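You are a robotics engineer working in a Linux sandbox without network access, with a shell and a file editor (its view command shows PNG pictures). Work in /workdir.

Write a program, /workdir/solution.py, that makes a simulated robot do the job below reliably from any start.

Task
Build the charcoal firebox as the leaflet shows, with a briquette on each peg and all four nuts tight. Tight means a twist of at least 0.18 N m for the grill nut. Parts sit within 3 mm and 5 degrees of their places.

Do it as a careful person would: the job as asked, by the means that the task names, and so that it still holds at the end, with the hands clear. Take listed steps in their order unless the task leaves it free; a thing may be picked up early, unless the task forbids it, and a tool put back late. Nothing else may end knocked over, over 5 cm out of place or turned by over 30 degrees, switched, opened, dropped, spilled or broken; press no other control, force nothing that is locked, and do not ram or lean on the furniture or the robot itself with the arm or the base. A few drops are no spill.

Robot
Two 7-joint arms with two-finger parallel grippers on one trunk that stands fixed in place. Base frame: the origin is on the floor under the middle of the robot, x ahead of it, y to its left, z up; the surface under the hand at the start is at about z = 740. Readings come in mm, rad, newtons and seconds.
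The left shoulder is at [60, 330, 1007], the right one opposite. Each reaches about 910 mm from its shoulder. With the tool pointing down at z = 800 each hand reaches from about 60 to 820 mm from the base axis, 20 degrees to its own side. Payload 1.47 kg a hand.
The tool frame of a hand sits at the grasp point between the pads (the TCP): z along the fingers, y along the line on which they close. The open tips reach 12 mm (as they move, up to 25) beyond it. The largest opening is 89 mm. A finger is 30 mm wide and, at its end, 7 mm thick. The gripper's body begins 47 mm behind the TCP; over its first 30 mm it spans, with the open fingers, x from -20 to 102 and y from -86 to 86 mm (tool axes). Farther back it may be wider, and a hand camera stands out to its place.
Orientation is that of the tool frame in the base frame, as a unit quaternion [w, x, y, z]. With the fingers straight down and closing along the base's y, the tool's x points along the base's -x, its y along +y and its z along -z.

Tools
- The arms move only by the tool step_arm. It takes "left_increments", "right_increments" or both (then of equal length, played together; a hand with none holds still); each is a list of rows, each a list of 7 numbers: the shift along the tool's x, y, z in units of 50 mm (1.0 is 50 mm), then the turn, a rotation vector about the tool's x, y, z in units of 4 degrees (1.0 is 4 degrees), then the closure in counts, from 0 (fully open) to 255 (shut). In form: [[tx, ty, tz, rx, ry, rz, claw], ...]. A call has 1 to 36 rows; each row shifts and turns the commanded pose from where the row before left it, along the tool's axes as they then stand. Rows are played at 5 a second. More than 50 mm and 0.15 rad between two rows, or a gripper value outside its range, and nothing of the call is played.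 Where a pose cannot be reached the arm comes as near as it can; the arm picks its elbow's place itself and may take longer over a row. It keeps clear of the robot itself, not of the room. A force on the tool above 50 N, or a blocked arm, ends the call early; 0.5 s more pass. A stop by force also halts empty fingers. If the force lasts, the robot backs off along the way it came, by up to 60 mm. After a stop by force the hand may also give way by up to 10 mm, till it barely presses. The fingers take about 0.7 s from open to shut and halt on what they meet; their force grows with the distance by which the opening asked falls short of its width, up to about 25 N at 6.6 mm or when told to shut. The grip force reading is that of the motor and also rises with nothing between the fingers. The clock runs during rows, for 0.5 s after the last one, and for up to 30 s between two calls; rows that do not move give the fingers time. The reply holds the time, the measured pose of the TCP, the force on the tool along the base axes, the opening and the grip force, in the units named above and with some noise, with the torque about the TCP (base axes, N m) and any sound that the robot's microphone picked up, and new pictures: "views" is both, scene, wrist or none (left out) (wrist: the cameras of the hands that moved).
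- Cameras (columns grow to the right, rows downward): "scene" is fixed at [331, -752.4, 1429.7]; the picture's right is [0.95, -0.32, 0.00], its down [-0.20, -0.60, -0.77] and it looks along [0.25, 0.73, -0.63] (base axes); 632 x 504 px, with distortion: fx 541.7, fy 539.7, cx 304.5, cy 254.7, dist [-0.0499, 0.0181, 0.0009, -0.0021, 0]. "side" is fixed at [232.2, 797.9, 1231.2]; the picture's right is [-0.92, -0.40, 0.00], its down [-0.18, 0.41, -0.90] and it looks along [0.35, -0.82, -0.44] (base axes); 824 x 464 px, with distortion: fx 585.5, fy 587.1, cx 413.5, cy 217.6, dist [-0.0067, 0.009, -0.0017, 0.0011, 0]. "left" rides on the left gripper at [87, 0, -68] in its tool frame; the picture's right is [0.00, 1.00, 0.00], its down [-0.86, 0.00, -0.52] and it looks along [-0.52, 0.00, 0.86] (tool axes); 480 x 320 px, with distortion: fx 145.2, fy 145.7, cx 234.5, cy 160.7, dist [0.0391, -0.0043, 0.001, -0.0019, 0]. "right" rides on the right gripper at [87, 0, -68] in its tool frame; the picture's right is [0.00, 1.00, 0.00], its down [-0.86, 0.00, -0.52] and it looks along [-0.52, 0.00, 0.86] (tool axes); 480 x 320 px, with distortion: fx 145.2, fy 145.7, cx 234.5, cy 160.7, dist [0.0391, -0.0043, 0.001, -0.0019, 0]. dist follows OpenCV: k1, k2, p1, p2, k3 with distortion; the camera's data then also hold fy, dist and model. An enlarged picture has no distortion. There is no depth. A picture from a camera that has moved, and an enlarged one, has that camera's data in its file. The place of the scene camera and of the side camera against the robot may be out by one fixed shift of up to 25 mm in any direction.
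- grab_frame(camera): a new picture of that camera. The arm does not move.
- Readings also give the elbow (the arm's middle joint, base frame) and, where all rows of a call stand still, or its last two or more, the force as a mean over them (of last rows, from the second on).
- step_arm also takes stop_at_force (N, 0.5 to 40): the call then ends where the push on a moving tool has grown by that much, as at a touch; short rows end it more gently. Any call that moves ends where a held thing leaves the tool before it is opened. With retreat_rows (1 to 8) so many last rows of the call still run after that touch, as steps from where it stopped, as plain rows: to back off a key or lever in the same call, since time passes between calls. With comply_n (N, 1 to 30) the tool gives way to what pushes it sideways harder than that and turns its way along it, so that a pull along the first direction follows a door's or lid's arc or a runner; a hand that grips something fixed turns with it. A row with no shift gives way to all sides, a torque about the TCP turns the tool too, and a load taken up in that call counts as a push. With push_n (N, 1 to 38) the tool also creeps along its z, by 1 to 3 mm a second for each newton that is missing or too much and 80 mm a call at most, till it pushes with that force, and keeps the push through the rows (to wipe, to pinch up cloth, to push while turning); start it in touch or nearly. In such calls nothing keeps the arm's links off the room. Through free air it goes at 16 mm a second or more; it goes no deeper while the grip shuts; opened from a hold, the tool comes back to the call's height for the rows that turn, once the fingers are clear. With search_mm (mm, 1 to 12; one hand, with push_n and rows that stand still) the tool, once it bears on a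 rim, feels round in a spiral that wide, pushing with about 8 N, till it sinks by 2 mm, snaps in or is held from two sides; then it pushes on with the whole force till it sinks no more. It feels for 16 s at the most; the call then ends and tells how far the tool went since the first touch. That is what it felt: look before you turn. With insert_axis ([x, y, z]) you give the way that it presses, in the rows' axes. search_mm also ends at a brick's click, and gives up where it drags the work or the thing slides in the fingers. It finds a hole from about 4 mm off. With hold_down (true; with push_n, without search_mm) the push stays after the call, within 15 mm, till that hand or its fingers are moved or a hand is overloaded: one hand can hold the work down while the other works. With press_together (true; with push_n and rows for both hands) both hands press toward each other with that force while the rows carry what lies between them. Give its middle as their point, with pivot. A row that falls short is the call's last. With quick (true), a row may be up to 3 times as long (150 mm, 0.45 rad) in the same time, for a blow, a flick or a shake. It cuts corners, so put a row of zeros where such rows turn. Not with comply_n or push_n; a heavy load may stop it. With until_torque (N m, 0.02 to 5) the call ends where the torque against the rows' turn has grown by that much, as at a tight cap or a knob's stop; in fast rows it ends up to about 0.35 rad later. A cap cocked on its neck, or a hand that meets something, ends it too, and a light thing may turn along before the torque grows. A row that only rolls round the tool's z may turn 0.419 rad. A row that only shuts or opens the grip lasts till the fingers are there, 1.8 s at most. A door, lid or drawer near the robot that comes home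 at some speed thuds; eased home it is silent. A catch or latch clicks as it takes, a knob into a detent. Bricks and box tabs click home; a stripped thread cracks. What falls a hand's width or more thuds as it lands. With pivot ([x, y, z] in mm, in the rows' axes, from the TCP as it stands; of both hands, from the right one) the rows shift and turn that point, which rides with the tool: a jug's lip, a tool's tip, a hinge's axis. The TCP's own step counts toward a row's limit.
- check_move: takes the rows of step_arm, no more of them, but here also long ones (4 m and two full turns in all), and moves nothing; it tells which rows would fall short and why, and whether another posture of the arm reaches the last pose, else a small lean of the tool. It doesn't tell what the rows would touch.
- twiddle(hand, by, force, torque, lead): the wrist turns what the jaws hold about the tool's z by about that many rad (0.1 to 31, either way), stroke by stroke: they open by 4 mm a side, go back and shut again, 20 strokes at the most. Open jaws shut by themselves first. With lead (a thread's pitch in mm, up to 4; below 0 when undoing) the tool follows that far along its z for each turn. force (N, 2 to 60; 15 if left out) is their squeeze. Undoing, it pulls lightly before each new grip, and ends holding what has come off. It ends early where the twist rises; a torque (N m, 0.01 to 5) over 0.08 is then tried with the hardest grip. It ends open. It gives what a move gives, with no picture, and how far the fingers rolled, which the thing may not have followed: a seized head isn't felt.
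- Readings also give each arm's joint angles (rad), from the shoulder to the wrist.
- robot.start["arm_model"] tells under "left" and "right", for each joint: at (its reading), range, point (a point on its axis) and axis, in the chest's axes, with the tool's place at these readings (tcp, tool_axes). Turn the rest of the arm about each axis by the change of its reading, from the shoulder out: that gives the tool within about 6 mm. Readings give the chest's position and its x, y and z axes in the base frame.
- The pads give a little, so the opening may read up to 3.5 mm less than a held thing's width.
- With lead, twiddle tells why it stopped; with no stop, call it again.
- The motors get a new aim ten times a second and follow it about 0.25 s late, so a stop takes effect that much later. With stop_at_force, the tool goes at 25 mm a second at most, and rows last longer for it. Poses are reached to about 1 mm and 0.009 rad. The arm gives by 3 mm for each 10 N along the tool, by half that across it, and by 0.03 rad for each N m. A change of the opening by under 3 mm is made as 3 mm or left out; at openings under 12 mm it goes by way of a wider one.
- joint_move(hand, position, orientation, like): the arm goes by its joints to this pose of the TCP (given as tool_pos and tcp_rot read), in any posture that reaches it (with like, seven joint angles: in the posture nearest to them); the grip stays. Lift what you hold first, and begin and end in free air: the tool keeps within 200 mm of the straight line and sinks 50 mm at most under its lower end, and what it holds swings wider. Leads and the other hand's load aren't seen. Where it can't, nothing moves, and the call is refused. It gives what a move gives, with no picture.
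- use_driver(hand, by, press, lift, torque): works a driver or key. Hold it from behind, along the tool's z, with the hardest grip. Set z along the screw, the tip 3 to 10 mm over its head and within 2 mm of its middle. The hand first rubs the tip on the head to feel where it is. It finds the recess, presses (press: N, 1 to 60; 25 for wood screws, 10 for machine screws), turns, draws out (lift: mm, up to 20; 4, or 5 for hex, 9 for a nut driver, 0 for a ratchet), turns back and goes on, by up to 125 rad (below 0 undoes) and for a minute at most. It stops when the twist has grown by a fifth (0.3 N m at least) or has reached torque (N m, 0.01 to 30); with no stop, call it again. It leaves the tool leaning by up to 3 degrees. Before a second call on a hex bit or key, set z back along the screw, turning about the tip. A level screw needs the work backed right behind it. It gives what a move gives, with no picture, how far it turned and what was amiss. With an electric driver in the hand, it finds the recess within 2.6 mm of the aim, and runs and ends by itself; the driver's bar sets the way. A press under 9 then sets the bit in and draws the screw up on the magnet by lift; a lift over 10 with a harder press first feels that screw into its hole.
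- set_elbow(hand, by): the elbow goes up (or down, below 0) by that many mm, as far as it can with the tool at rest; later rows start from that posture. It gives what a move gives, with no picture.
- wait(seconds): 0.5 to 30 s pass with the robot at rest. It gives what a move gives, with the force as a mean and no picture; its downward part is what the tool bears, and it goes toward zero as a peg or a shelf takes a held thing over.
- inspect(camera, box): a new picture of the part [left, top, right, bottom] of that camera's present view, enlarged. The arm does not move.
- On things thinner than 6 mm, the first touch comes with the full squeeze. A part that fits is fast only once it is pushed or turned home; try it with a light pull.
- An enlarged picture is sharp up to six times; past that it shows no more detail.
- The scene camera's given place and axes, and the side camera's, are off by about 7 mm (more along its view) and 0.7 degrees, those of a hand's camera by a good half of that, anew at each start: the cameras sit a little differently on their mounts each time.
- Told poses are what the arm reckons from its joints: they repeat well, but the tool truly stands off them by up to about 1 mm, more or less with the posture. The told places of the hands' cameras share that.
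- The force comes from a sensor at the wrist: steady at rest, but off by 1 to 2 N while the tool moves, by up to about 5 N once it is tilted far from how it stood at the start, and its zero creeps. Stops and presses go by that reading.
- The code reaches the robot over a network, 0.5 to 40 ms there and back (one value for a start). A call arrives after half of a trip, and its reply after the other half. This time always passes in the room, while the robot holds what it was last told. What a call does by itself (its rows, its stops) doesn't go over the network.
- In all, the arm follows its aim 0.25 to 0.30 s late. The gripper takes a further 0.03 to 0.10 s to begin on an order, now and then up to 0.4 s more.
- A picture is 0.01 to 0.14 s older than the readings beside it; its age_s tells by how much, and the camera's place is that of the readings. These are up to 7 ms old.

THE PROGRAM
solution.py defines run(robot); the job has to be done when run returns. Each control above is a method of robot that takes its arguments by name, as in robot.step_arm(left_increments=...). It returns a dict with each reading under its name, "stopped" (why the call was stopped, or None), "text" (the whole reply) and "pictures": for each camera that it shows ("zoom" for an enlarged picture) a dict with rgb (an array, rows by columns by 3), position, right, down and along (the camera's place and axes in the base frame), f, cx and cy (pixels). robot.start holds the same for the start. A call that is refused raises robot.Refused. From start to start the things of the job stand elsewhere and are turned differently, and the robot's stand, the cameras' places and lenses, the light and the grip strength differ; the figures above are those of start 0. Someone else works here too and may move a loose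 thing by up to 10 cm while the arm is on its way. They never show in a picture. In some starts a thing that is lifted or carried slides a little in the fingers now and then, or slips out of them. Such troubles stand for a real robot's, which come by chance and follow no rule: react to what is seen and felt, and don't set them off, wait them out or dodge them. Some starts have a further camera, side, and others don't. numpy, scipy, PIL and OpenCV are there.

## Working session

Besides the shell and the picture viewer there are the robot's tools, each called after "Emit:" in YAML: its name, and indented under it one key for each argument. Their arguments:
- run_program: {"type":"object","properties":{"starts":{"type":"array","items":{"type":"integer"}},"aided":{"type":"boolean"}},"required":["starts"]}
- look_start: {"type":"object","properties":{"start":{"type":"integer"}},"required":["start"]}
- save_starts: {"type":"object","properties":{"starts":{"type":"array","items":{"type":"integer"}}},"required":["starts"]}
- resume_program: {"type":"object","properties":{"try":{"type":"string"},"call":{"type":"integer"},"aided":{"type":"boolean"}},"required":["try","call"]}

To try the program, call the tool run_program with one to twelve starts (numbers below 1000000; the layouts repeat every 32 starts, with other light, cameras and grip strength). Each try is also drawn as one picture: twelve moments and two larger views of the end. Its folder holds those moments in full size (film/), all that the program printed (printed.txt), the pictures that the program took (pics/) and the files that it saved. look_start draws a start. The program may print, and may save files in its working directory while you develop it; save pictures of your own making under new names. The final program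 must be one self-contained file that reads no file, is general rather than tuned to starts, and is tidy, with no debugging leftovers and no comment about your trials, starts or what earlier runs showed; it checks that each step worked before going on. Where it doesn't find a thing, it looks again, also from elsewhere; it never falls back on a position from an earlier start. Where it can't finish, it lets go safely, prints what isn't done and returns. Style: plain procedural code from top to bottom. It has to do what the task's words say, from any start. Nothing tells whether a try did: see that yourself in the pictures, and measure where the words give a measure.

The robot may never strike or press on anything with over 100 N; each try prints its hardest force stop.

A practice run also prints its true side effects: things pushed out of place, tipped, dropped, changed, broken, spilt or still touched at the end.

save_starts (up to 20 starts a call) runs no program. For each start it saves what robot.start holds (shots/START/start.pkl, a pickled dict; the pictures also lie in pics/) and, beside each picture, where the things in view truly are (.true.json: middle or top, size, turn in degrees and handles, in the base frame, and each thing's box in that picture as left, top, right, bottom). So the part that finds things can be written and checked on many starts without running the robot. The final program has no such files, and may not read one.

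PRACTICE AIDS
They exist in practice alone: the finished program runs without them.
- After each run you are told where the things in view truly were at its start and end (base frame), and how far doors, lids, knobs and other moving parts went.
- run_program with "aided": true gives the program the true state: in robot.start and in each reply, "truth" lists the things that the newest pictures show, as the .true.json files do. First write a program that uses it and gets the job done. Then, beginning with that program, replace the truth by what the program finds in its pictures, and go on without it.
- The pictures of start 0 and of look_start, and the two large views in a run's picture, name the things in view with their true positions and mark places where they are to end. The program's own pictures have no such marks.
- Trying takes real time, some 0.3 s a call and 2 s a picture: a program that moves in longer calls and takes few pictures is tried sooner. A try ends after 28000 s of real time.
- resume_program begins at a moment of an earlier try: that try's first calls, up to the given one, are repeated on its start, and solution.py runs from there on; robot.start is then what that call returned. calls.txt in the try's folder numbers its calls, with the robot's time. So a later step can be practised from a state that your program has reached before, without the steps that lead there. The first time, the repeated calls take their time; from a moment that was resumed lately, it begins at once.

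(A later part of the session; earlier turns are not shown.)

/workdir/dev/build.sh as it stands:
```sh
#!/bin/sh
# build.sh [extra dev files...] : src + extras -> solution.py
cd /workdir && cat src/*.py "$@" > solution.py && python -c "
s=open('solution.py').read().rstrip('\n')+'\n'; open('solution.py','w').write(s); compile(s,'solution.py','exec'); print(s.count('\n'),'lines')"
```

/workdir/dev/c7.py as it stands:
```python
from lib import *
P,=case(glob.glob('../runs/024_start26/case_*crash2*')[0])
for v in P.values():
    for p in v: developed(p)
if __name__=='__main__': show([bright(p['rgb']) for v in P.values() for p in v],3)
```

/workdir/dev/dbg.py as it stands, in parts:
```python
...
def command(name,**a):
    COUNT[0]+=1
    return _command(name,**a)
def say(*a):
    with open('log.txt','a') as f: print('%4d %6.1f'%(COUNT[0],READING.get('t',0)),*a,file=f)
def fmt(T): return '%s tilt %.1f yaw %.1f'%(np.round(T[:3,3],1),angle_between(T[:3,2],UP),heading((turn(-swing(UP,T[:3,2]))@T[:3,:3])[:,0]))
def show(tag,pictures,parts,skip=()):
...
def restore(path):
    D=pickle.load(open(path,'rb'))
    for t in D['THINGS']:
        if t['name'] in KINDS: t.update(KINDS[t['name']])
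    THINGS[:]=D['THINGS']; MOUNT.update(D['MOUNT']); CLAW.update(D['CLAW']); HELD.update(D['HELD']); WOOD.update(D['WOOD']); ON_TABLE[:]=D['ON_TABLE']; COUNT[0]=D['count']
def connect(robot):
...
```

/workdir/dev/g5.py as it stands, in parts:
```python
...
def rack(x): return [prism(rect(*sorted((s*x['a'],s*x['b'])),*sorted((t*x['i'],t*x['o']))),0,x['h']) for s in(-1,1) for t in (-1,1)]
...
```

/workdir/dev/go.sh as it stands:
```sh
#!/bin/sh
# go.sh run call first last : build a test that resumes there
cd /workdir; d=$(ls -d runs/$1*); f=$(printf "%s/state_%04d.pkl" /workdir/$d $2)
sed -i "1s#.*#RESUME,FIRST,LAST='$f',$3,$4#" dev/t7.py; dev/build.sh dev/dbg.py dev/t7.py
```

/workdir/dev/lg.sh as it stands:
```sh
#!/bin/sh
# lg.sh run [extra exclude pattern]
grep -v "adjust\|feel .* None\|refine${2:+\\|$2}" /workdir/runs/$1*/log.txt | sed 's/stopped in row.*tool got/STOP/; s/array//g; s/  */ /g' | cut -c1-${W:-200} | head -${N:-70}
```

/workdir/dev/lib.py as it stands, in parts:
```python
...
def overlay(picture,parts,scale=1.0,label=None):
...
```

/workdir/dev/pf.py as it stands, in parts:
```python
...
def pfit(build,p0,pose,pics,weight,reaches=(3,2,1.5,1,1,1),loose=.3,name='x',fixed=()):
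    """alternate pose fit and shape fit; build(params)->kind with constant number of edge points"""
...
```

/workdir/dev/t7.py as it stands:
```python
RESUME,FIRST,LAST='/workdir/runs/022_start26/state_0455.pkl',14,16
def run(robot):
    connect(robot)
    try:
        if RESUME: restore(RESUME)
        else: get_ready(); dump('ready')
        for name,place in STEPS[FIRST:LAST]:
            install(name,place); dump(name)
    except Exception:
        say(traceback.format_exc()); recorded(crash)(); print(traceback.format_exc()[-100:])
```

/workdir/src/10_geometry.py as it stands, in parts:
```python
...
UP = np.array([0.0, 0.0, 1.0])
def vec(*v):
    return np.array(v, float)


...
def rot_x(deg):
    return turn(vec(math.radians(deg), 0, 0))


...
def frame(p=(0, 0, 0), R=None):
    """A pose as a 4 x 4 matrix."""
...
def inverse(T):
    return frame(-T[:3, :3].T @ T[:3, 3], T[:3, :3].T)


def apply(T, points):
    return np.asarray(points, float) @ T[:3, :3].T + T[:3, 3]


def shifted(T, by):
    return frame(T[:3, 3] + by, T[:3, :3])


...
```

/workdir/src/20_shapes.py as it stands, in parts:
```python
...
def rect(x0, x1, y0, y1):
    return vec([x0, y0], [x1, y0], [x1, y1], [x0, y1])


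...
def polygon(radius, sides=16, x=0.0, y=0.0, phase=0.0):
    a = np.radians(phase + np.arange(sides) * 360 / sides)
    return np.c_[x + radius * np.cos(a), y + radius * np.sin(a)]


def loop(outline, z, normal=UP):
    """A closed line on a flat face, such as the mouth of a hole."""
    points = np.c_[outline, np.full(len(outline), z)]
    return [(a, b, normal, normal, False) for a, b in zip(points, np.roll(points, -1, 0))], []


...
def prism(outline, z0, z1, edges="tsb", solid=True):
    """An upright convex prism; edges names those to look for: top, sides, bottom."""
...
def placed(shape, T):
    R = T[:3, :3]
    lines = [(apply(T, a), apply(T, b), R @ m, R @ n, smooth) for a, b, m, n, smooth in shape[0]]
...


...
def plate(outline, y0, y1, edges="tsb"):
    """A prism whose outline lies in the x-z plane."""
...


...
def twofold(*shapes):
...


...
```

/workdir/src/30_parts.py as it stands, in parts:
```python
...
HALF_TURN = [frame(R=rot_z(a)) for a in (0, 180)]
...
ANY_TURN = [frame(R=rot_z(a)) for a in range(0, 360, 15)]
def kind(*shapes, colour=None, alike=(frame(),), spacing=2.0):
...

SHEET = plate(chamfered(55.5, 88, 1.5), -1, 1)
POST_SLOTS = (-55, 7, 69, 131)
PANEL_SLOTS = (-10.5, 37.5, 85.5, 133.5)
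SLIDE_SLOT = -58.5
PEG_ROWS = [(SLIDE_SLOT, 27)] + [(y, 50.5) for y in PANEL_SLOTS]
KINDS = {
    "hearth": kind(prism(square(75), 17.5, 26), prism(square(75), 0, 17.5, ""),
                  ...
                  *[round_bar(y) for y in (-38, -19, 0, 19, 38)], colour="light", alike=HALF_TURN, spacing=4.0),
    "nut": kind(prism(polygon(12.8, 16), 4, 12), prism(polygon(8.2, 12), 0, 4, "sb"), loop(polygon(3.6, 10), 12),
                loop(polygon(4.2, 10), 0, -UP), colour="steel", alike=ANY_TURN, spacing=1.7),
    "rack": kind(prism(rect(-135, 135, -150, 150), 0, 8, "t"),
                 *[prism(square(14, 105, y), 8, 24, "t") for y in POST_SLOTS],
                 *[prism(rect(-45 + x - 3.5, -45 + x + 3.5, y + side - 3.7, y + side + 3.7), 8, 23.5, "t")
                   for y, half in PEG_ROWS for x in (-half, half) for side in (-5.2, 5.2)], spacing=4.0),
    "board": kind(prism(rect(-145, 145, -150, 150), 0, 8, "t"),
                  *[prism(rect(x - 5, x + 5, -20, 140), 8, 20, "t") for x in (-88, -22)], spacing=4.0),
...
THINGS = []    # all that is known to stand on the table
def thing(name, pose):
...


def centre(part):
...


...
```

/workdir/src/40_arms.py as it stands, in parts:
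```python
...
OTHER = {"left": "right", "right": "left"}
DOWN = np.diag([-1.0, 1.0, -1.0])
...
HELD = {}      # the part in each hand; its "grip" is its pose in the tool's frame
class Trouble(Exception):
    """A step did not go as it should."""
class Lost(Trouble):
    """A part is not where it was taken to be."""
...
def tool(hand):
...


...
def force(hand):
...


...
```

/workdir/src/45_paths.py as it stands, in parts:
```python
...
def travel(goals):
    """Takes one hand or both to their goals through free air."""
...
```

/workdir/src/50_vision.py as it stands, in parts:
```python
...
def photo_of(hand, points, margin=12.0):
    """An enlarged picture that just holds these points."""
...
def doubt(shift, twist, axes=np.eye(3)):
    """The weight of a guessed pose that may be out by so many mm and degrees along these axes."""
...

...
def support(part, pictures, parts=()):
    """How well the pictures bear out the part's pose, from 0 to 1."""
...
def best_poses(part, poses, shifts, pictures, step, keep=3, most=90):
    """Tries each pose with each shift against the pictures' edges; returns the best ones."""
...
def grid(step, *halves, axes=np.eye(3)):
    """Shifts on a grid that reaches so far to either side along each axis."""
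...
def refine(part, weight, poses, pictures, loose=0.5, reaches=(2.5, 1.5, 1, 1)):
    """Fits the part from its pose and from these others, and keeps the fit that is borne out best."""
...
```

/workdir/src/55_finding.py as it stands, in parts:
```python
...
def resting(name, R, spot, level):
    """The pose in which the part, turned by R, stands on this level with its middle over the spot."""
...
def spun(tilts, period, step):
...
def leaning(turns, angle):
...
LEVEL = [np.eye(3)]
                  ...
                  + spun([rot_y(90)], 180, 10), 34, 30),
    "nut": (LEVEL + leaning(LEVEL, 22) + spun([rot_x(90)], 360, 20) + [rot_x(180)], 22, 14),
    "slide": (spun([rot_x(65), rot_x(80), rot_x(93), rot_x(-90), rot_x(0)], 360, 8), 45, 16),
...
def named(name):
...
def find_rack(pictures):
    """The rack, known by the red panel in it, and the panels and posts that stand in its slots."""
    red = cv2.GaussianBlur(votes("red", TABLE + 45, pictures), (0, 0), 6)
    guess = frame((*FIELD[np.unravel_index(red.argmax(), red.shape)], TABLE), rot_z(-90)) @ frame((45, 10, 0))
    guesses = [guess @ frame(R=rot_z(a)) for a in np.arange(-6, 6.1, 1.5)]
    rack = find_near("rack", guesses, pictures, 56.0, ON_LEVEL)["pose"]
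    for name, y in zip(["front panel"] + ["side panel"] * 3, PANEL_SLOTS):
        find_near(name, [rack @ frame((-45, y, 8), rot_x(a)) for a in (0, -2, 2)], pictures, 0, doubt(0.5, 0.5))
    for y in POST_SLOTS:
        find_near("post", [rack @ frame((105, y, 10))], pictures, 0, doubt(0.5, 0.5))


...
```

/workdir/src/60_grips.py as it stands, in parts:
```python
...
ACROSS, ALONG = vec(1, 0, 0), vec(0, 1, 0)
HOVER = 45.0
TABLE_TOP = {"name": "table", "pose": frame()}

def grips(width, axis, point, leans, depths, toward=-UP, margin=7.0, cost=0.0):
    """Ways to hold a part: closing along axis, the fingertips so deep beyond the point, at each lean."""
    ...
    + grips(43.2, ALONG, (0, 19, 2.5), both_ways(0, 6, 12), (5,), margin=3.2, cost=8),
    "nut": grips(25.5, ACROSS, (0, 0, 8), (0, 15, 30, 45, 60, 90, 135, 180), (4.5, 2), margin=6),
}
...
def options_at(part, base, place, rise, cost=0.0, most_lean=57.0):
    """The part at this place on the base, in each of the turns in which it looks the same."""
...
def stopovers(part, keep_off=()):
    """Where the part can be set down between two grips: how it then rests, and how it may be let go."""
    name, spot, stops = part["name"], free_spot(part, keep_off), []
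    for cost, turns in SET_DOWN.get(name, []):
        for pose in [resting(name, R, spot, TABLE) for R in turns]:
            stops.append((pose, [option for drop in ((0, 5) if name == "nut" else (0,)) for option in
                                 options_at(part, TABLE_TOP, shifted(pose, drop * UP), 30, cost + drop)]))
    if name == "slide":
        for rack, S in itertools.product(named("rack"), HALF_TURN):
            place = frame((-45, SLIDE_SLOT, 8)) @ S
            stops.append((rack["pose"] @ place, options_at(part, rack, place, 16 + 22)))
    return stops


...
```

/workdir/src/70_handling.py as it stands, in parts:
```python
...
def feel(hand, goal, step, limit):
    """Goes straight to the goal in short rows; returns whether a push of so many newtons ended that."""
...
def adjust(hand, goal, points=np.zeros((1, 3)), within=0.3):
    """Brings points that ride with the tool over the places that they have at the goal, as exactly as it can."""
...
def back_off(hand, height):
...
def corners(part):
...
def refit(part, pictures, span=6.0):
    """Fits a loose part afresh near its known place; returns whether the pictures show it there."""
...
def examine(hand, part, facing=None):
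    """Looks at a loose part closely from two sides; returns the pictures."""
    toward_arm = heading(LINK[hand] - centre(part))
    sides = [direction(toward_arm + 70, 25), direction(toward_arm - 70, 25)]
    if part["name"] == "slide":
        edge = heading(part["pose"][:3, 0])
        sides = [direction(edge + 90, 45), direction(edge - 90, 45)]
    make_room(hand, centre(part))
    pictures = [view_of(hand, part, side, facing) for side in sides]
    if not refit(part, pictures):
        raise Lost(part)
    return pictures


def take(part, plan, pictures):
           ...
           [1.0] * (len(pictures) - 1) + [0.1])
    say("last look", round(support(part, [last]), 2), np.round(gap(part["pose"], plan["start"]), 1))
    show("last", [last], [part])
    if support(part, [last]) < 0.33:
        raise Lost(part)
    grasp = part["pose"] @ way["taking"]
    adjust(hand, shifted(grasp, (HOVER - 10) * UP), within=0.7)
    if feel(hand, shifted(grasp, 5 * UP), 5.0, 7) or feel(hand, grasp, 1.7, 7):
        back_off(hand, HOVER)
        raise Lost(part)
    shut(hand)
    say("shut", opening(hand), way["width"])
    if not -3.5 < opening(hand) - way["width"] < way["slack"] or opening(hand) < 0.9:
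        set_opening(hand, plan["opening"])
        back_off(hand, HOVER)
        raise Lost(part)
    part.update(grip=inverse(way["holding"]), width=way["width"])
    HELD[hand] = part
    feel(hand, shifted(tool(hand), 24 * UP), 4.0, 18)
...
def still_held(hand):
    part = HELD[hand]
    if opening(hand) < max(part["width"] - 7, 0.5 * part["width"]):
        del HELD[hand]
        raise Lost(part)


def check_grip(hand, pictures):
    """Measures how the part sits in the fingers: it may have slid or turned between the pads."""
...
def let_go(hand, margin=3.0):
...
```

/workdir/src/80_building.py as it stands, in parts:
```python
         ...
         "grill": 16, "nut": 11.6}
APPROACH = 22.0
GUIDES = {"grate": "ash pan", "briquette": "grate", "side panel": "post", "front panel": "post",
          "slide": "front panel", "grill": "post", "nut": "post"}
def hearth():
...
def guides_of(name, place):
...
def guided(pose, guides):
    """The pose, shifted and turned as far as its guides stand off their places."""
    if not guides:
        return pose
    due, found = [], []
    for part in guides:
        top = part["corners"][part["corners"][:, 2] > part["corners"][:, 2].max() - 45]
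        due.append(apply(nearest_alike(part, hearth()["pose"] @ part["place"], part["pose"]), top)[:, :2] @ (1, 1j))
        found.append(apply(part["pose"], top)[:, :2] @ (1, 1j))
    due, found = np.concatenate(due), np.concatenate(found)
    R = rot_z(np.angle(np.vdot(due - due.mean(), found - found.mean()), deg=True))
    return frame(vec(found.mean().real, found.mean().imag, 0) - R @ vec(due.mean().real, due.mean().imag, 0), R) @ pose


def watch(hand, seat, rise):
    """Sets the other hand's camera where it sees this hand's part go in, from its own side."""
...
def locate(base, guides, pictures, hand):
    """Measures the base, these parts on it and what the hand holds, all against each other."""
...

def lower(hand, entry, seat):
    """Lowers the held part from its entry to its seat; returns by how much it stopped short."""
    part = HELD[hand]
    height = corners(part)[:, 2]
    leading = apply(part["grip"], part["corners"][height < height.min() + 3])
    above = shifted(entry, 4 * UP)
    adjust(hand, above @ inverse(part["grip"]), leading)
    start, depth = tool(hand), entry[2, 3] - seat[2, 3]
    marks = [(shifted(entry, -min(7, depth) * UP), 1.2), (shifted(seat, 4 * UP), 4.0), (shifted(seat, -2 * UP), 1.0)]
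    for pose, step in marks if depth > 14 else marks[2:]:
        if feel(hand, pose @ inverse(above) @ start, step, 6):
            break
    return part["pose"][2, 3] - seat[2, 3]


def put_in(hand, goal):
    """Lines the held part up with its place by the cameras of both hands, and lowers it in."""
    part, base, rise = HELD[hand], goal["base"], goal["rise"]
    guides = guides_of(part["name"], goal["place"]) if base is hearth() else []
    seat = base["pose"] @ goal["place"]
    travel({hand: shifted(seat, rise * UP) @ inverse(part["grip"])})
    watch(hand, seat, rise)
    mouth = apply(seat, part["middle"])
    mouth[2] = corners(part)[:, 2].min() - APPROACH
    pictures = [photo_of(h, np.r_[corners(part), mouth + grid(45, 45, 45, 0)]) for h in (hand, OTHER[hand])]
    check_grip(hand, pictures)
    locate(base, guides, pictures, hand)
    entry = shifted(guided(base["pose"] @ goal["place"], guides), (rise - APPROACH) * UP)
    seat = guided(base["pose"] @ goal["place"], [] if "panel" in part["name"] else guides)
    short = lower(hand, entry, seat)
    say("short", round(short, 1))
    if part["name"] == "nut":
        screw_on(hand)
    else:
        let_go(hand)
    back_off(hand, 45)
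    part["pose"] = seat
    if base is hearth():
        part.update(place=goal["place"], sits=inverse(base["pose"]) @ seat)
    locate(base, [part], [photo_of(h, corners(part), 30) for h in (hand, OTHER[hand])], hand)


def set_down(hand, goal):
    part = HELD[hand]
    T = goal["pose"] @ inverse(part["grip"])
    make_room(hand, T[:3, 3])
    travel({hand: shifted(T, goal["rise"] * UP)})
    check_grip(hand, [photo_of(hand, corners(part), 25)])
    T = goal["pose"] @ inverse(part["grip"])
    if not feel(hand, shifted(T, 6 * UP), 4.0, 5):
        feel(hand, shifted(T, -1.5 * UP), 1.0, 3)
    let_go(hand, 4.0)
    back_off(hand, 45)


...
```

View /workdir/pics/a.png

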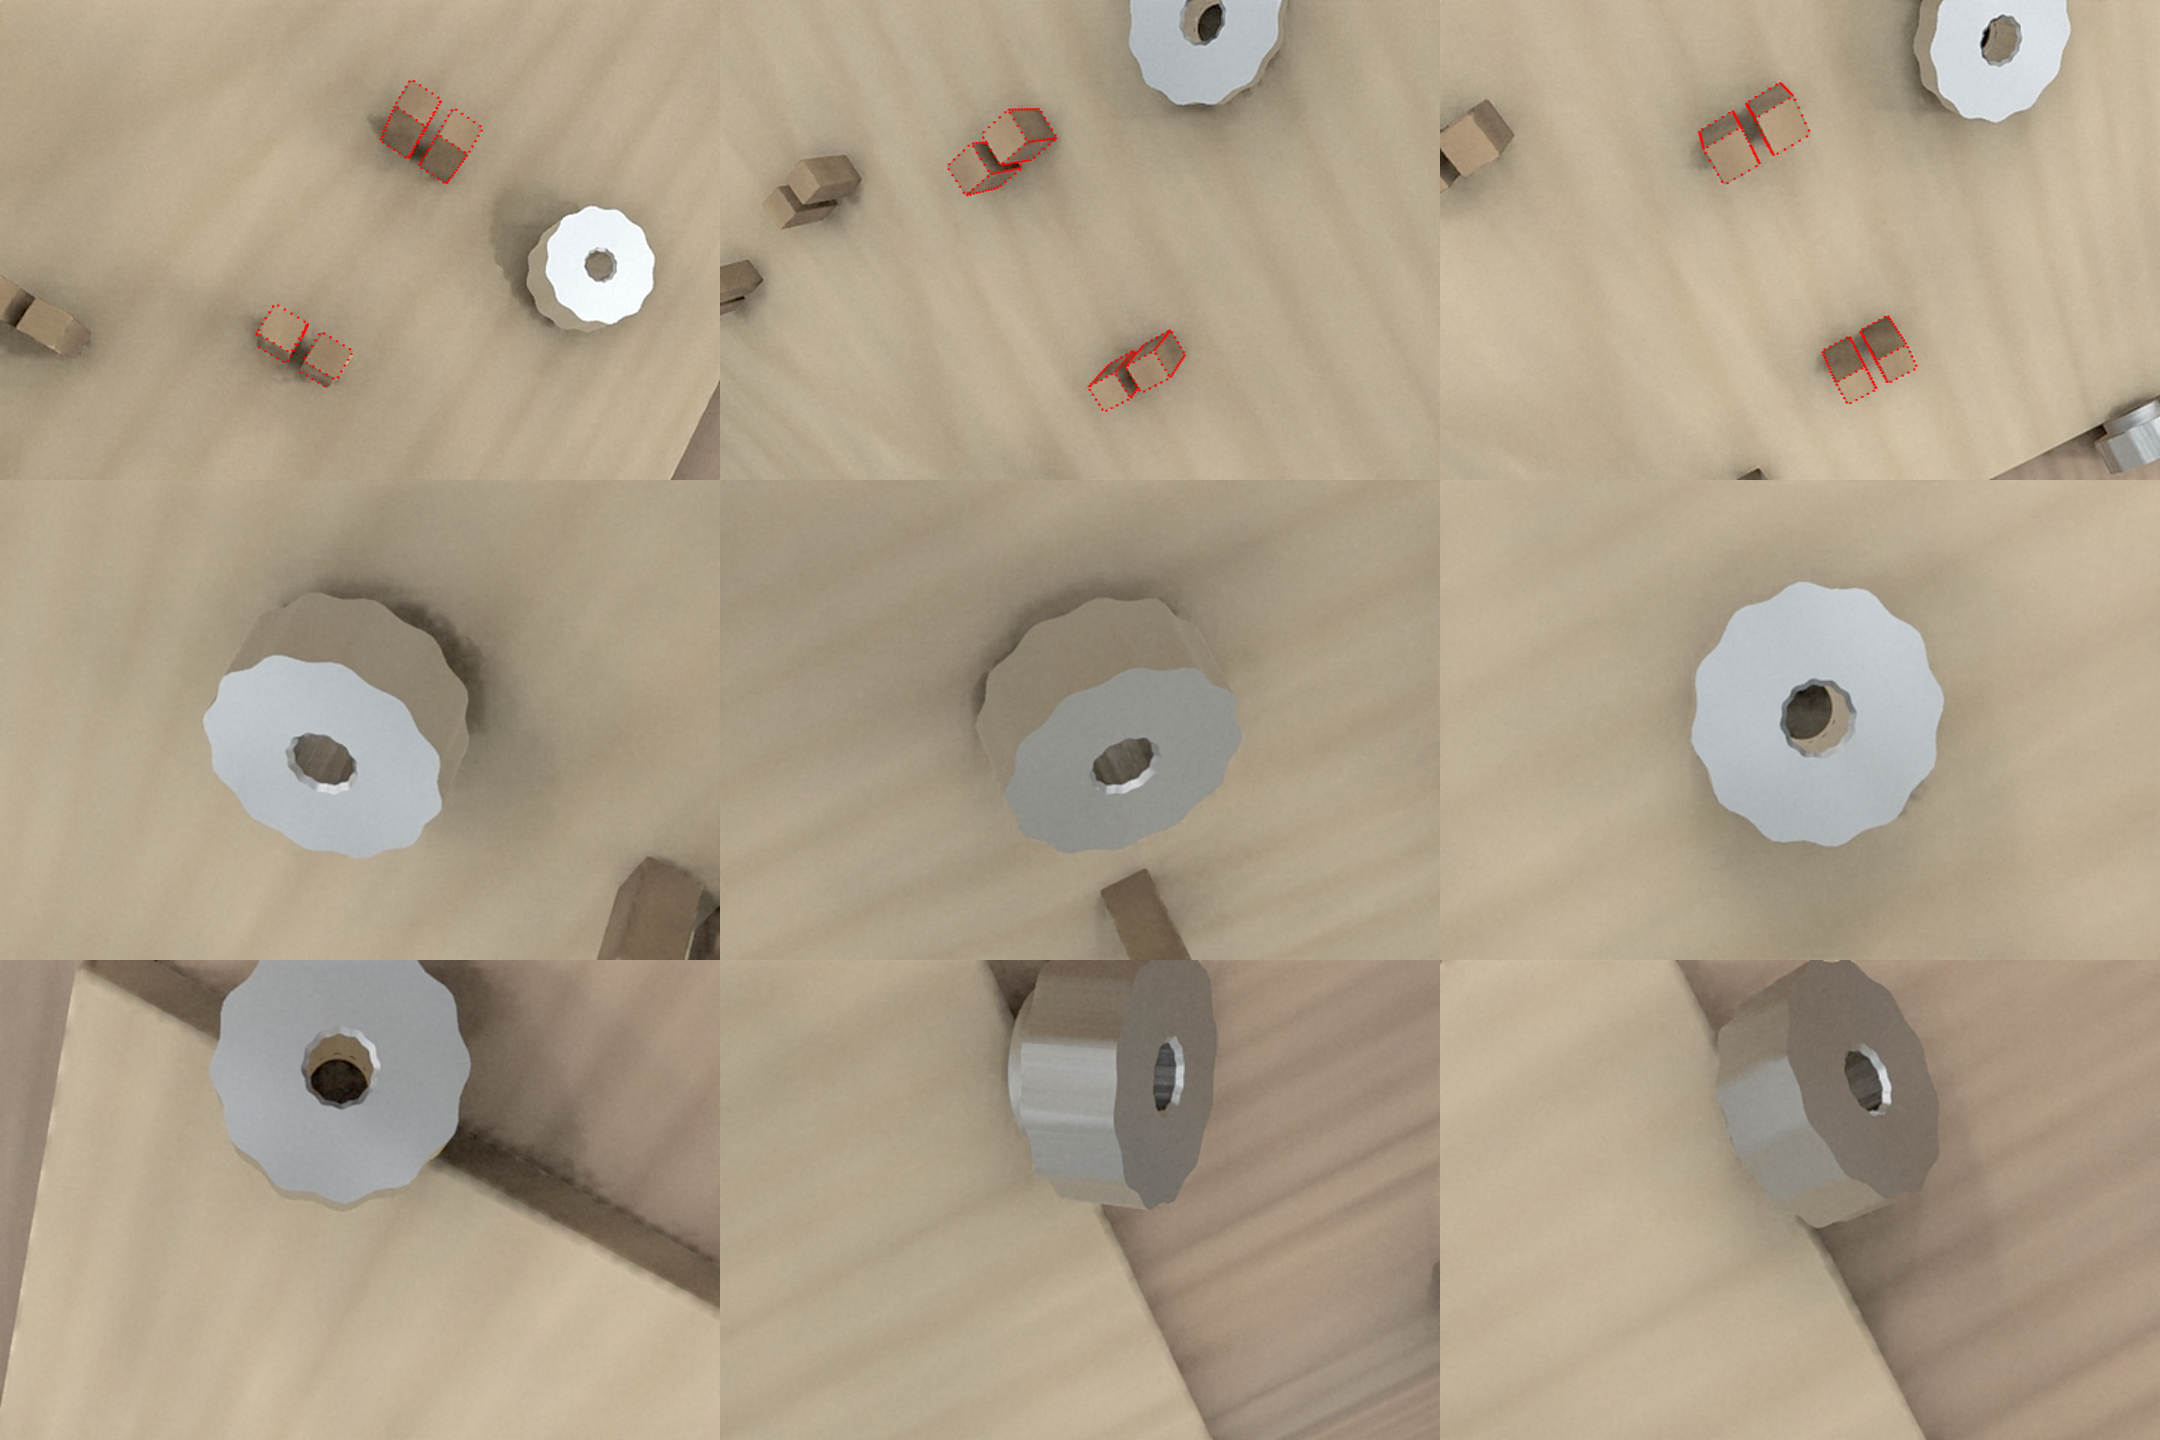

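```bash
cd /workdir/dev; cat > c8.py <<'E'
from c7 import *
from pf import pfit
nuts=named('nut')[2:]; THINGS[:]=[]
def lobes(R,r):
    a=np.radians(np.arange(24)*15); rr=np.where(np.arange(24)%2==0,R,r); return np.c_[rr*np.cos(a),rr*np.sin(a)]
def nb(p):
    R,r0,zc,H,rh,rl=p
    return kind(prism(polygon(R,24),zc,H), prism(polygon(r0,12),0,zc,"sb"), loop(polygon(rh,12),H), loop(polygon(rl,12),0,-UP),spacing=1.47)
ims=[]
n=nuts[0]; print(fmt(n['pose']))
pose=frame((*n['pose'][:2,3],748.3))
p,part=pfit(nb,[12.7,8.2,2.5,14,3.8,4.2],pose,P['nut0'],doubt((3,3,.01),(.1,.1,2)),reaches=(6,4,3,2,1.5,1,1),fixed=(1,5,8))
print(p,fmt(part['pose']),support(part,P['nut0']))
ims+=[overlay(q,[part],1) for q in P['nut0']]
n=nuts[1]; print(fmt(n['pose']))
part={'name':'nut','pose':n['pose'],**nb(p)}
poses=[resting('nut',R,centre(n),740) for R in spun([rot_x(a) for a in (25,35,45,55)],360,15)]
poses=best_poses(part,poses,grid(1,12,12,4),P['nut1'],1,keep=5)
print(refine(part,doubt(3,10),poses,P['nut1']))
p,part=pfit(nb,p,part['pose'],P['nut1'],doubt(3,5),reaches=(2,1.5,1,1))
print(p,fmt(part['pose']),support(part,P['nut1']))
ims+=[overlay(q,[part],1) for q in P['nut1']]
show(ims,3)
E
python c8.py
```

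```text
[530.8 434.  749.3] tilt 1.6 yaw -1.0
[12.72  8.2   3.86 13.73  3.43  4.2 ] [531.  434.4 748.3] tilt 0.1 yaw 1.7 0.5585990440235312
[524.8 539.8 760.4] tilt 83.7 yaw -160.6
refine nut [(np.float64(0.15), np.float64(0.0)), (np.float64(0.59), np.float64(16.5)), (np.float64(0.58), np.float64(16.4)), (np.float64(0.56), np.float64(16.5)), (np.float64(0.44), np.float64(18.1)), (np.float64(0.58), np.float64(16.6))]
0.5862455551346027
[12.87  7.91  4.26 14.17  3.28  4.2 ] [515.9 545.8 746.9] tilt 49.3 yaw 179.3 0.5816842456118405
```

View /workdir/pics/a.png

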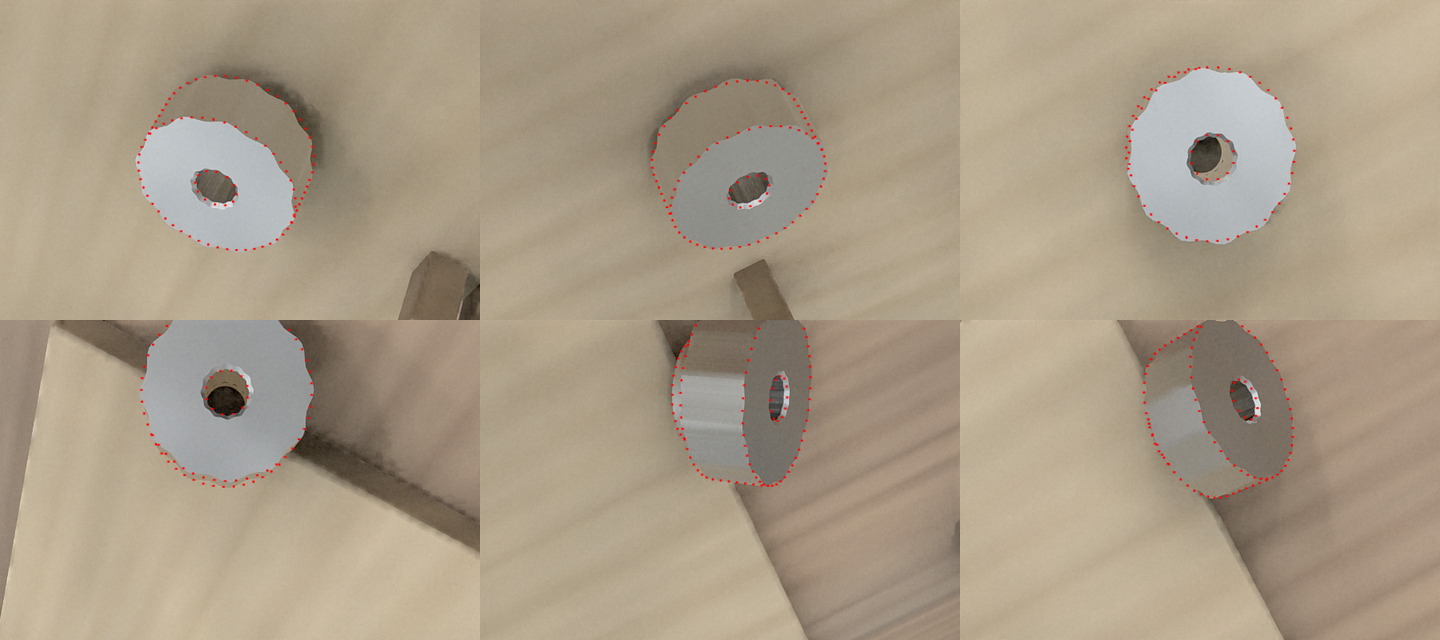

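```bash
cd /workdir; python - <<'E'
import re
def sub(f,a,b,n=1):
    s=open(f).read(); assert a in s,(f,a); open(f,'w').write(s.replace(a,b) if n==0 else s.replace(a,b,n))
f='src/30_parts.py'
sub(f,'''PANEL_SLOTS = (-10.5, 37.5, 85.5, 133.5)
SLIDE_SLOT = -58.5
PEG_ROWS = [(SLIDE_SLOT, 27)] + [(y, 50.5) for y in PANEL_SLOTS]
''','''PANEL_SLOTS = (-10, 38, 86, 134)
''')
sub(f,'''SHEET = plate(''','''def pegs(half, edges):
    """The two pairs of pegs that keep a plate upright."""
    return twofold(*[prism(rect(x - 3.5, x + 3.5, 1.45, 8.95), 0, 16, edges) for x in (-half, half)])


SHEET = plate(''')
sub(f,'''    "nut": kind(prism(polygon(12.8, 16), 4, 12), prism(polygon(8.2, 12), 0, 4, "sb"), loop(polygon(3.6, 10), 12),
                loop(polygon(4.2, 10), 0, -UP), colour="steel", alike=ANY_TURN, spacing=1.7),''',
'''    "nut": kind(prism(polygon(12.8, 24), 4, 14), prism(polygon(8.1, 12), 0, 4, "sb"), loop(polygon(3.6, 12), 14),
                loop(polygon(4.2, 12), 0, -UP), colour="steel", alike=ANY_TURN, spacing=1.7),''')
sub(f,'''                 *[prism(rect(-45 + x - 3.5, -45 + x + 3.5, y + side - 3.7, y + side + 3.7), 8, 23.5, "t")
                   for y, half in PEG_ROWS for x in (-half, half) for side in (-5.2, 5.2)], spacing=4.0),
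''','''                 *[placed(pegs(51, "t"), frame((-45, y, 8))) for y in PANEL_SLOTS], spacing=4.0),
    "slide's stand": kind(pegs(27.5, "tsb"), spacing=1.8),
''')
f='src/55_finding.py'
sub(f,'''    "nut": (LEVEL + leaning(LEVEL, 22) + spun([rot_x(90)], 360, 20) + [rot_x(180)], 22, 14),''',
'''    "nut": (LEVEL + leaning(LEVEL, 22) + spun([rot_x(48), rot_x(90)], 360, 20) + [rot_x(180)], 22, 15),''')
sub(f,'''    for name, y in zip(["front panel"]''','''    THINGS.append(thing("slide's stand", rack @ frame((-45, -58, 8))))
    for name, y in zip(["front panel"]''')
f='src/60_grips.py'
sub(f,'''        for rack, S in itertools.product(named("rack"), HALF_TURN):
            place = frame((-45, SLIDE_SLOT, 8)) @ S
            stops.append((rack["pose"] @ place, options_at(part, rack, place, 16 + 22)))
''','''        for stand, place in itertools.product(named("slide's stand"), HALF_TURN):
            stops.append((stand["pose"] @ place, options_at(part, stand, place, 16 + APPROACH)))
''')
sub(f,'HOVER = 45.0\n','HOVER, APPROACH = 45.0, 22.0\n')
sub(f,'grips(25.5, ACROSS, (0, 0, 8), (0, 15, 30, 45, 60, 90, 135, 180), (4.5, 2), margin=6)','grips(25.5, ACROSS, (0, 0, 9), (0, 15, 30, 45, 60, 90, 135, 180), (5, 2), margin=6)')
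f='src/70_handling.py'
s=open(f).read()
s=s.replace('''    if not refit(part, pictures):
        raise Lost(part)''','''    if not refit(part, pictures):
        raise Lost(f"the {part['name']} is not where it was")''')
s=s.replace('''< 0.33:
        raise Lost(part)''','''< 0.33:
        raise Lost(f"the {part['name']} is not under the hand")''')
s=s.replace('''        back_off(hand, HOVER)
        raise Lost(part)
    shut''','''        back_off(hand, HOVER)
        raise Trouble(f"the fingers met something on their way down to the {part['name']}")
    shut''')
s=s.replace('''        back_off(hand, HOVER)
        raise Lost(part)
    part.update''','''        back_off(hand, HOVER)
        raise Trouble(f"the fingers missed the {part['name']}")
    part.update''')
s=s.replace('''        del HELD[hand]
        raise Lost(part)''','''        del HELD[hand]
        raise Lost(f"the {part['name']} slipped out of the fingers")''')
open(f,'w').write(s)
f='src/80_building.py'
s=open(f).read()
a=s.index('def lower('); b=s.index('def set_down(')
s=s[:a]+'''def lower(hand, entry, seat):
    """Lowers the held part to its seat, trying a little to each side where it meets a rim; returns whether it got there."""
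    part = HELD[hand]
    height = corners(part)[:, 2]
    leading = apply(part["grip"], part["corners"][height < height.min() + 3])
    depth = entry[2, 3] - seat[2, 3]
    for aside in ASIDE_OF_PLATES if part["name"] in PLATES else ASIDE:
        above = shifted(entry, entry[:3, :3] @ vec(*aside, 3))
        adjust(hand, above @ inverse(part["grip"]), leading)
        lined_up = inverse(above) @ tool(hand)
        met = feel(hand, shifted(above, -(3 + min(7, depth + 2)) * UP) @ lined_up, 1.2, 5)
        say("peck", aside, round(part["pose"][2, 3] - entry[2, 3], 1))
        if part["pose"][2, 3] < entry[2, 3] - min(2.5, depth / 2):
            break
        back_off(hand, above[2, 3] - part["pose"][2, 3])
    else:
        return False
    if not met and depth > 12:
        met = feel(hand, shifted(seat, 4 * UP) @ lined_up, 4.0, 6)
    if not met:
        feel(hand, shifted(seat, -2 * UP) @ lined_up, 1.0, 6)
    say("short", round(part["pose"][2, 3] - seat[2, 3], 1))
    return part["pose"][2, 3] < seat[2, 3] + 2


def line_up(hand, goal):
    """Holds the part over its place and measures both by the cameras of both hands; returns its entry and seat."""
    part, base, rise = HELD[hand], goal["base"], goal["rise"]
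    guides = guides_of(part["name"], goal["place"]) if base is hearth() else []
    seat = base["pose"] @ goal["place"]
    travel({hand: shifted(seat, rise * UP) @ inverse(part["grip"])})
    watch(hand, seat, rise)
    mouth = apply(seat, part["middle"])
    mouth[2] = corners(part)[:, 2].min() - APPROACH
    pictures = [photo_of(h, np.r_[corners(part), mouth + grid(45, 45, 45, 0)]) for h in (hand, OTHER[hand])]
    check_grip(hand, pictures)
    locate(base, guides, pictures, hand)
    seat = guided(base["pose"] @ goal["place"], guides)
    return shifted(seat, (rise - APPROACH) * UP), base["pose"] @ goal["place"] if "panel" in part["name"] else seat


def put_in(hand, goal):
    """Lowers the held part into its place, lets go, and looks how it sits."""
    part, base = HELD[hand], goal["base"]
    for _ in range(3):
        entry, seat = line_up(hand, goal)
        if screw_on(hand, entry, seat) if part["name"] == "nut" else lower(hand, entry, seat):
            break
        feel(hand, shifted(tool(hand), (entry[2, 3] + 10 - part["pose"][2, 3]) * UP), 4.0, 15)
    else:
        raise Trouble(f"the {part['name']} would not go in")
    let_go(hand)
    back_off(hand, 45)
    part["pose"] = seat
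    if base is hearth():
        part.update(place=goal["place"], sits=inverse(base["pose"]) @ seat)
    locate(base, [part], [photo_of(h, corners(part), 30) for h in (hand, OTHER[hand])], hand)


'''+s[b:]
s=s.replace('APPROACH = 22.0\n','''PLATES = ("side panel", "front panel", "slide")
ASIDE = [(0, 0), (1.2, 0), (-1.2, 0), (0, 1.2), (0, -1.2)]
ASIDE_OF_PLATES = [(0, y) for y in (0, 0.6, -0.6, 1.2, -1.2)]
''')
s=s.replace('''    for part in guides:
        part["sits"] = inverse(hearth()["pose"]) @ part["pose"]
''','''    for part in guides:
        part["sits"] = inverse(base["pose"]) @ part["pose"]
''')
open(f,'w').write(s)
sub('dev/dbg.py',"    THINGS[:]=D['THINGS'];","    if not any(t['name']==\"slide's stand\" for t in D['THINGS']): D['THINGS'].append(thing(\"slide's stand\",[t for t in D['THINGS'] if t['name']=='rack'][0]['pose']@frame((-45,-58,8))))\n    THINGS[:]=D['THINGS'];")
E
grep -h "short" runs/016*/log.txt runs/021*/log.txt runs/022*/log.txt | tr '\n' ';'; dev/go.sh 022 455 14 16
```

```text
  53   78.7 short -0.2;  86  117.5 short -0.1;    raise Trouble(f"the {hand} hand fell short of its goal");<run_path>.Trouble: the left hand fell short of its goal; 116  152.6 short 0.2; 144  192.7 short 0.5; 174  228.4 short -0.5; 204  265.8 short -0.7; 235  307.4 short -0.1; 264  339.2 short -0.4; 295  379.0 short 0.0; 325  413.5 short 0.2; 358  458.2 short 0.6; 390  506.3 short -0.1; 420  545.1 short 0.4; 451  590.5 short -0.0;1639 lines
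```

Emit:
resume_program:
  try: "022_start26"
  call: 455

```text
start 26: the program ran to its end; ended at 725 s after 86 calls; force stops 0; side effects: none; picture: runs/025_start26/film.png
truly, at the start (base frame, mm): cast iron hearth middle [520.0, 149.0, 755.0], turned -90.0 degrees; corner post middle [580.0, 305.0, 810.0], turned -90.0 degrees; corner post middle [642.0, 305.0, 810.0], turned -90.0 degrees; corner post middle [704.0, 305.0, 810.0], turned -90.0 degrees; corner post middle [766.0, 305.0, 810.0], turned -90.0 degrees; side panel middle [672.0, 455.0, 792.0], turned -90.0 degrees; side panel middle [720.0, 455.0, 792.0], turned -90.0 degrees; side panel middle [768.0, 455.0, 792.0], turned -90.0 degrees; front panel middle [621.0, 455.0, 792.0], turned -90.0 degrees; draft slide middle [398.0, 517.0, 744.0], turned -54.0 degrees; ash pan middle [537.0, -5.0, 756.0], turned -90.0 degrees; fire grate middle [537.0, -126.0, 766.0], turned -90.0 degrees; hex briquette middle [526.0, -208.0, 768.0], turned -143.0 degrees; hex briquette middle [686.0, -170.0, 768.0], turned 168.0 degrees; hex briquette middle [631.0, -166.0, 768.0], turned 89.0 degrees; hex briquette middle [731.0, -275.0, 760.0], turned -131.0 degrees
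truly, at the end (base frame, mm): cast iron hearth middle [520.0, 149.0, 755.0], turned -90.0 degrees; corner post middle [580.0, 89.0, 812.0], turned -90.0 degrees; corner post middle [581.0, 209.0, 812.0], turned -90.0 degrees; corner post middle [459.0, 89.0, 812.0], turned -89.0 degrees; corner post middle [460.0, 210.0, 812.0], turned -91.0 degrees; side panel middle [580.0, 148.0, 810.0], turned 90.0 degrees; side panel middle [520.0, 88.0, 810.0], turned 180.0 degrees; side panel middle [521.0, 209.0, 810.0], turned 180.0 degrees; front panel middle [457.0, 150.0, 810.0], turned -90.0 degrees; draft slide middle [449.0, 150.0, 797.0], turned -90.0 degrees; ash pan middle [521.0, 149.0, 774.0], turned -90.0 degrees; fire grate middle [520.0, 150.0, 793.0], turned -90.0 degrees; hex briquette middle [546.0, 125.0, 806.0], turned -89.0 degrees; hex briquette middle [495.0, 124.0, 806.0], turned 151.0 degrees; hex briquette middle [545.0, 175.0, 806.0], turned 150.0 degrees; hex briquette middle [496.0, 175.0, 806.0], turned -150.0 degrees
```

```bash
cd /workdir; dev/lg.sh 025; ls runs/025*/v*
```

```text
 459 603.9 refit slide [0.72, 0.72] [-0.3 -0.3 2.5] [418.7 532.7 741.1] tilt 64.7 yaw -53.9
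 459 603.9 plan slide left 33.1 78.0 [386.1 508.9 767.7] tilt 29.7 yaw -143.9 slide's stand [583.8 455.4 795.5] tilt 35.0 yaw -179.9
 462 610.4 last look 0.65 [0.3 0. ]
 466 616.1 shut 64.0 64
 469 618.8 grip [-1. -0.2 1. ] [-0.2 1.2 0.1]
 473 629.5 grip [ 0.8 0. -0.5] [-0.1 -1.7 -0.1]
 473 629.5 build [0.35 0.1 ] [0.69, 0.71] [-0.4 -0. 0.3] []
 477 635.1 peck (0, 0) -6.2
 479 638.0 short 0.2
 483 640.5 build [0.73 0.51] [0.66, 0.73] [-0.5 -0.4 0.2] []
 488 650.6 refit slide [0.75, 0.75] [0.7 0.1 0.3] [577. 454.8 747.8] tilt 1.6 yaw -90.0
 488 650.6 plan slide left 4.1 24 [554.1 454.9 810.7] tilt 6.6 yaw -180.0 hearth [436.6 150.4 835.8] tilt 5.0 yaw 179.7
 491 656.4 last look 0.72 [0.3 0.1]
 497 663.0 shut 14.1 14
 500 665.7 grip [-0. -0.1 -0.8] [-0.7 0.4 0. ]
 504 672.5 grip [-0.2 -0. 0.2] [ 0.1 -0.3 0.1]
 504 672.5 build [0.56 0.02] [0.65, 0.69, 0.71] [-0.1 0.1 -0.4] [([-0.9, -0.5, -0. ])]
 506 676.8 peck (0, 0) -7.2
 508 681.2 feel left STOP [ 0.5 -0.3 1.9] [-0.9 0.3 0.5]
 508 681.2 short -0.1
 512 683.3 build [0.28 0.06] [0.64, 0.69] [ 0.2 -0.2 -0. ] [([ 0.6, -0.7, -0.2])]
 512 683.3 STATE slide
 516 690.8 refit grill [0.75] [-0.6 -0.9 -0.4] [690. -45.2 760. ] tilt 0.1 yaw 90.0
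 516 690.8 plan grill right 3.3 49.6 [690. -45.2 781. ] tilt 0.1 yaw -90.0 hearth [519.9 149.9 877.2] tilt 0.0 yaw -90.2
 519 693.5 last look 0.79 [0.2 0.1]
 523 699.9 shut 42.9 43.2
 526 702.6 grip [ 0.9 -0.3 -0.2] [-0. 0.3 0. ]
 531 712.9 grip [-0.1 -0.2 0.3] [-0. 0. -0.]
 531 712.9 build [0.63 0.15] [0.4, 0.48, 0.72, 0.7, 0.7, 0.7] [-0.2 0.1 -0.6] [([-0.4, -0.3, -0.1]), ([-0.4, 0.3, 0.2]), ([-1. , -0.7, -0.1]), ([-0.8, 0. , 0.3])]
 535 719.3 peck (0, 0) -7.2
 537 722.2 short -0.4
 541 724.6 build [0.32 0.07] [0.51, 0.75] [-0.3 0.5 -0.4] [([-1.1, 0.4, 0.1])]
 541 724.6 STATE grill
runs/025_start26/v0459_refit.jpg
runs/025_start26/v0462_last.jpg
runs/025_start26/v0469_grip.jpg
runs/025_start26/v0473_build.jpg
runs/025_start26/v0473_grip.jpg
runs/025_start26/v0483_build.jpg
runs/025_start26/v0488_refit.jpg
runs/025_start26/v0491_last.jpg
runs/025_start26/v0500_grip.jpg
runs/025_start26/v0504_build.jpg
runs/025_start26/v0504_grip.jpg
runs/025_start26/v0512_build.jpg
runs/025_start26/v0516_refit.jpg
runs/025_start26/v0519_last.jpg
runs/025_start26/v0526_grip.jpg
runs/025_start26/v0531_build.jpg
runs/025_start26/v0531_grip.jpg
runs/025_start26/v0541_build.jpg
```

```bash
cd /workdir; cat > dev/t10.py <<'E'
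def screw_on(hand, entry, seat):
    part=HELD[hand]
    say('grip', fmt(part['grip']@frame(R=DOWN)))
    adjust(hand, shifted(entry,3*UP)@inverse(part['grip']), apply(part['grip'],[vec(0,0,0)]))
    feel(hand, shifted(tool(hand),-16*UP), 0.8, 4)
    say('depth below entry', part['pose'][2,3]-entry[2,3], force(hand))
    show('on',[photo_of(h,corners(part),14) for h in (hand,OTHER[hand])],[part])
    for k in range(6):
        r=command('twiddle',hand=hand,by=(6.3 if k<2 else 31),lead=1.0,torque=0.25)
        say('twiddle', part['pose'][2,3]-seat[2,3], fmt(tool(hand)@frame(R=DOWN)), r['stopped'], '|', r['text'].replace('\n',' / ')[:900])
        show('tw',[photo_of(h,corners(part),14) for h in (hand,OTHER[hand])],[part])
        if 'torque' in str(r['stopped']) : break
    return True
E
sed -i "1s#.*#RESUME,FIRST,LAST='/workdir/runs/025_start26/state_0541.pkl',16,17#" dev/t7.py; dev/build.sh dev/dbg.py dev/t10.py dev/t7.py
```

```text
1652 lines
```

Emit:
resume_program:
  try: "025_start26"
  call: 541

```text
start 26: the program ran to its end; ended at 932 s after 44 calls; force stops 0; side effects: none; picture: runs/026_start26/film.png
truly, at the start (base frame, mm): cast iron hearth middle [520.0, 149.0, 755.0], turned -90.0 degrees; corner post middle [580.0, 305.0, 810.0], turned -90.0 degrees; corner post middle [642.0, 305.0, 810.0], turned -90.0 degrees; corner post middle [704.0, 305.0, 810.0], turned -90.0 degrees; corner post middle [766.0, 305.0, 810.0], turned -90.0 degrees; side panel middle [672.0, 455.0, 792.0], turned -90.0 degrees; side panel middle [720.0, 455.0, 792.0], turned -90.0 degrees; side panel middle [768.0, 455.0, 792.0], turned -90.0 degrees; front panel middle [621.0, 455.0, 792.0], turned -90.0 degrees; draft slide middle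 [398.0, 517.0, 744.0], turned -54.0 degrees; ash pan middle [537.0, -5.0, 756.0], turned -90.0 degrees; fire grate middle [537.0, -126.0, 766.0], turned -90.0 degrees; hex briquette middle [526.0, -208.0, 768.0], turned -143.0 degrees; hex briquette middle [686.0, -170.0, 768.0], turned 168.0 degrees; hex briquette middle [631.0, -166.0, 768.0], turned 89.0 degrees; hex briquette middle [731.0, -275.0, 760.0], turned -131.0 degrees
truly, at the end (base frame, mm): cast iron hearth middle [520.0, 149.0, 755.0], turned -90.0 degrees; corner post middle [580.0, 89.0, 812.0], turned -94.0 degrees; corner post middle [580.0, 209.0, 812.0], turned -90.0 degrees; corner post middle [460.0, 89.0, 812.0], turned -89.0 degrees; corner post middle [460.0, 210.0, 812.0], turned -91.0 degrees; side panel middle [581.0, 149.0, 810.0], turned 90.0 degrees; side panel middle [519.0, 89.0, 810.0], turned -180.0 degrees; side panel middle [520.0, 209.0, 810.0], turned -180.0 degrees; front panel middle [457.0, 149.0, 810.0], turned -90.0 degrees; draft slide middle [449.0, 150.0, 797.0], turned -90.0 degrees; ash pan middle [521.0, 149.0, 774.0], turned -90.0 degrees; fire grate middle [520.0, 150.0, 793.0], turned -90.0 degrees; hex briquette middle [546.0, 125.0, 806.0], turned -89.0 degrees; hex briquette middle [495.0, 124.0, 806.0], turned 151.0 degrees; hex briquette middle [545.0, 175.0, 806.0], turned 150.0 degrees; hex briquette middle [496.0, 175.0, 806.0], turned -150.0 degrees
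```

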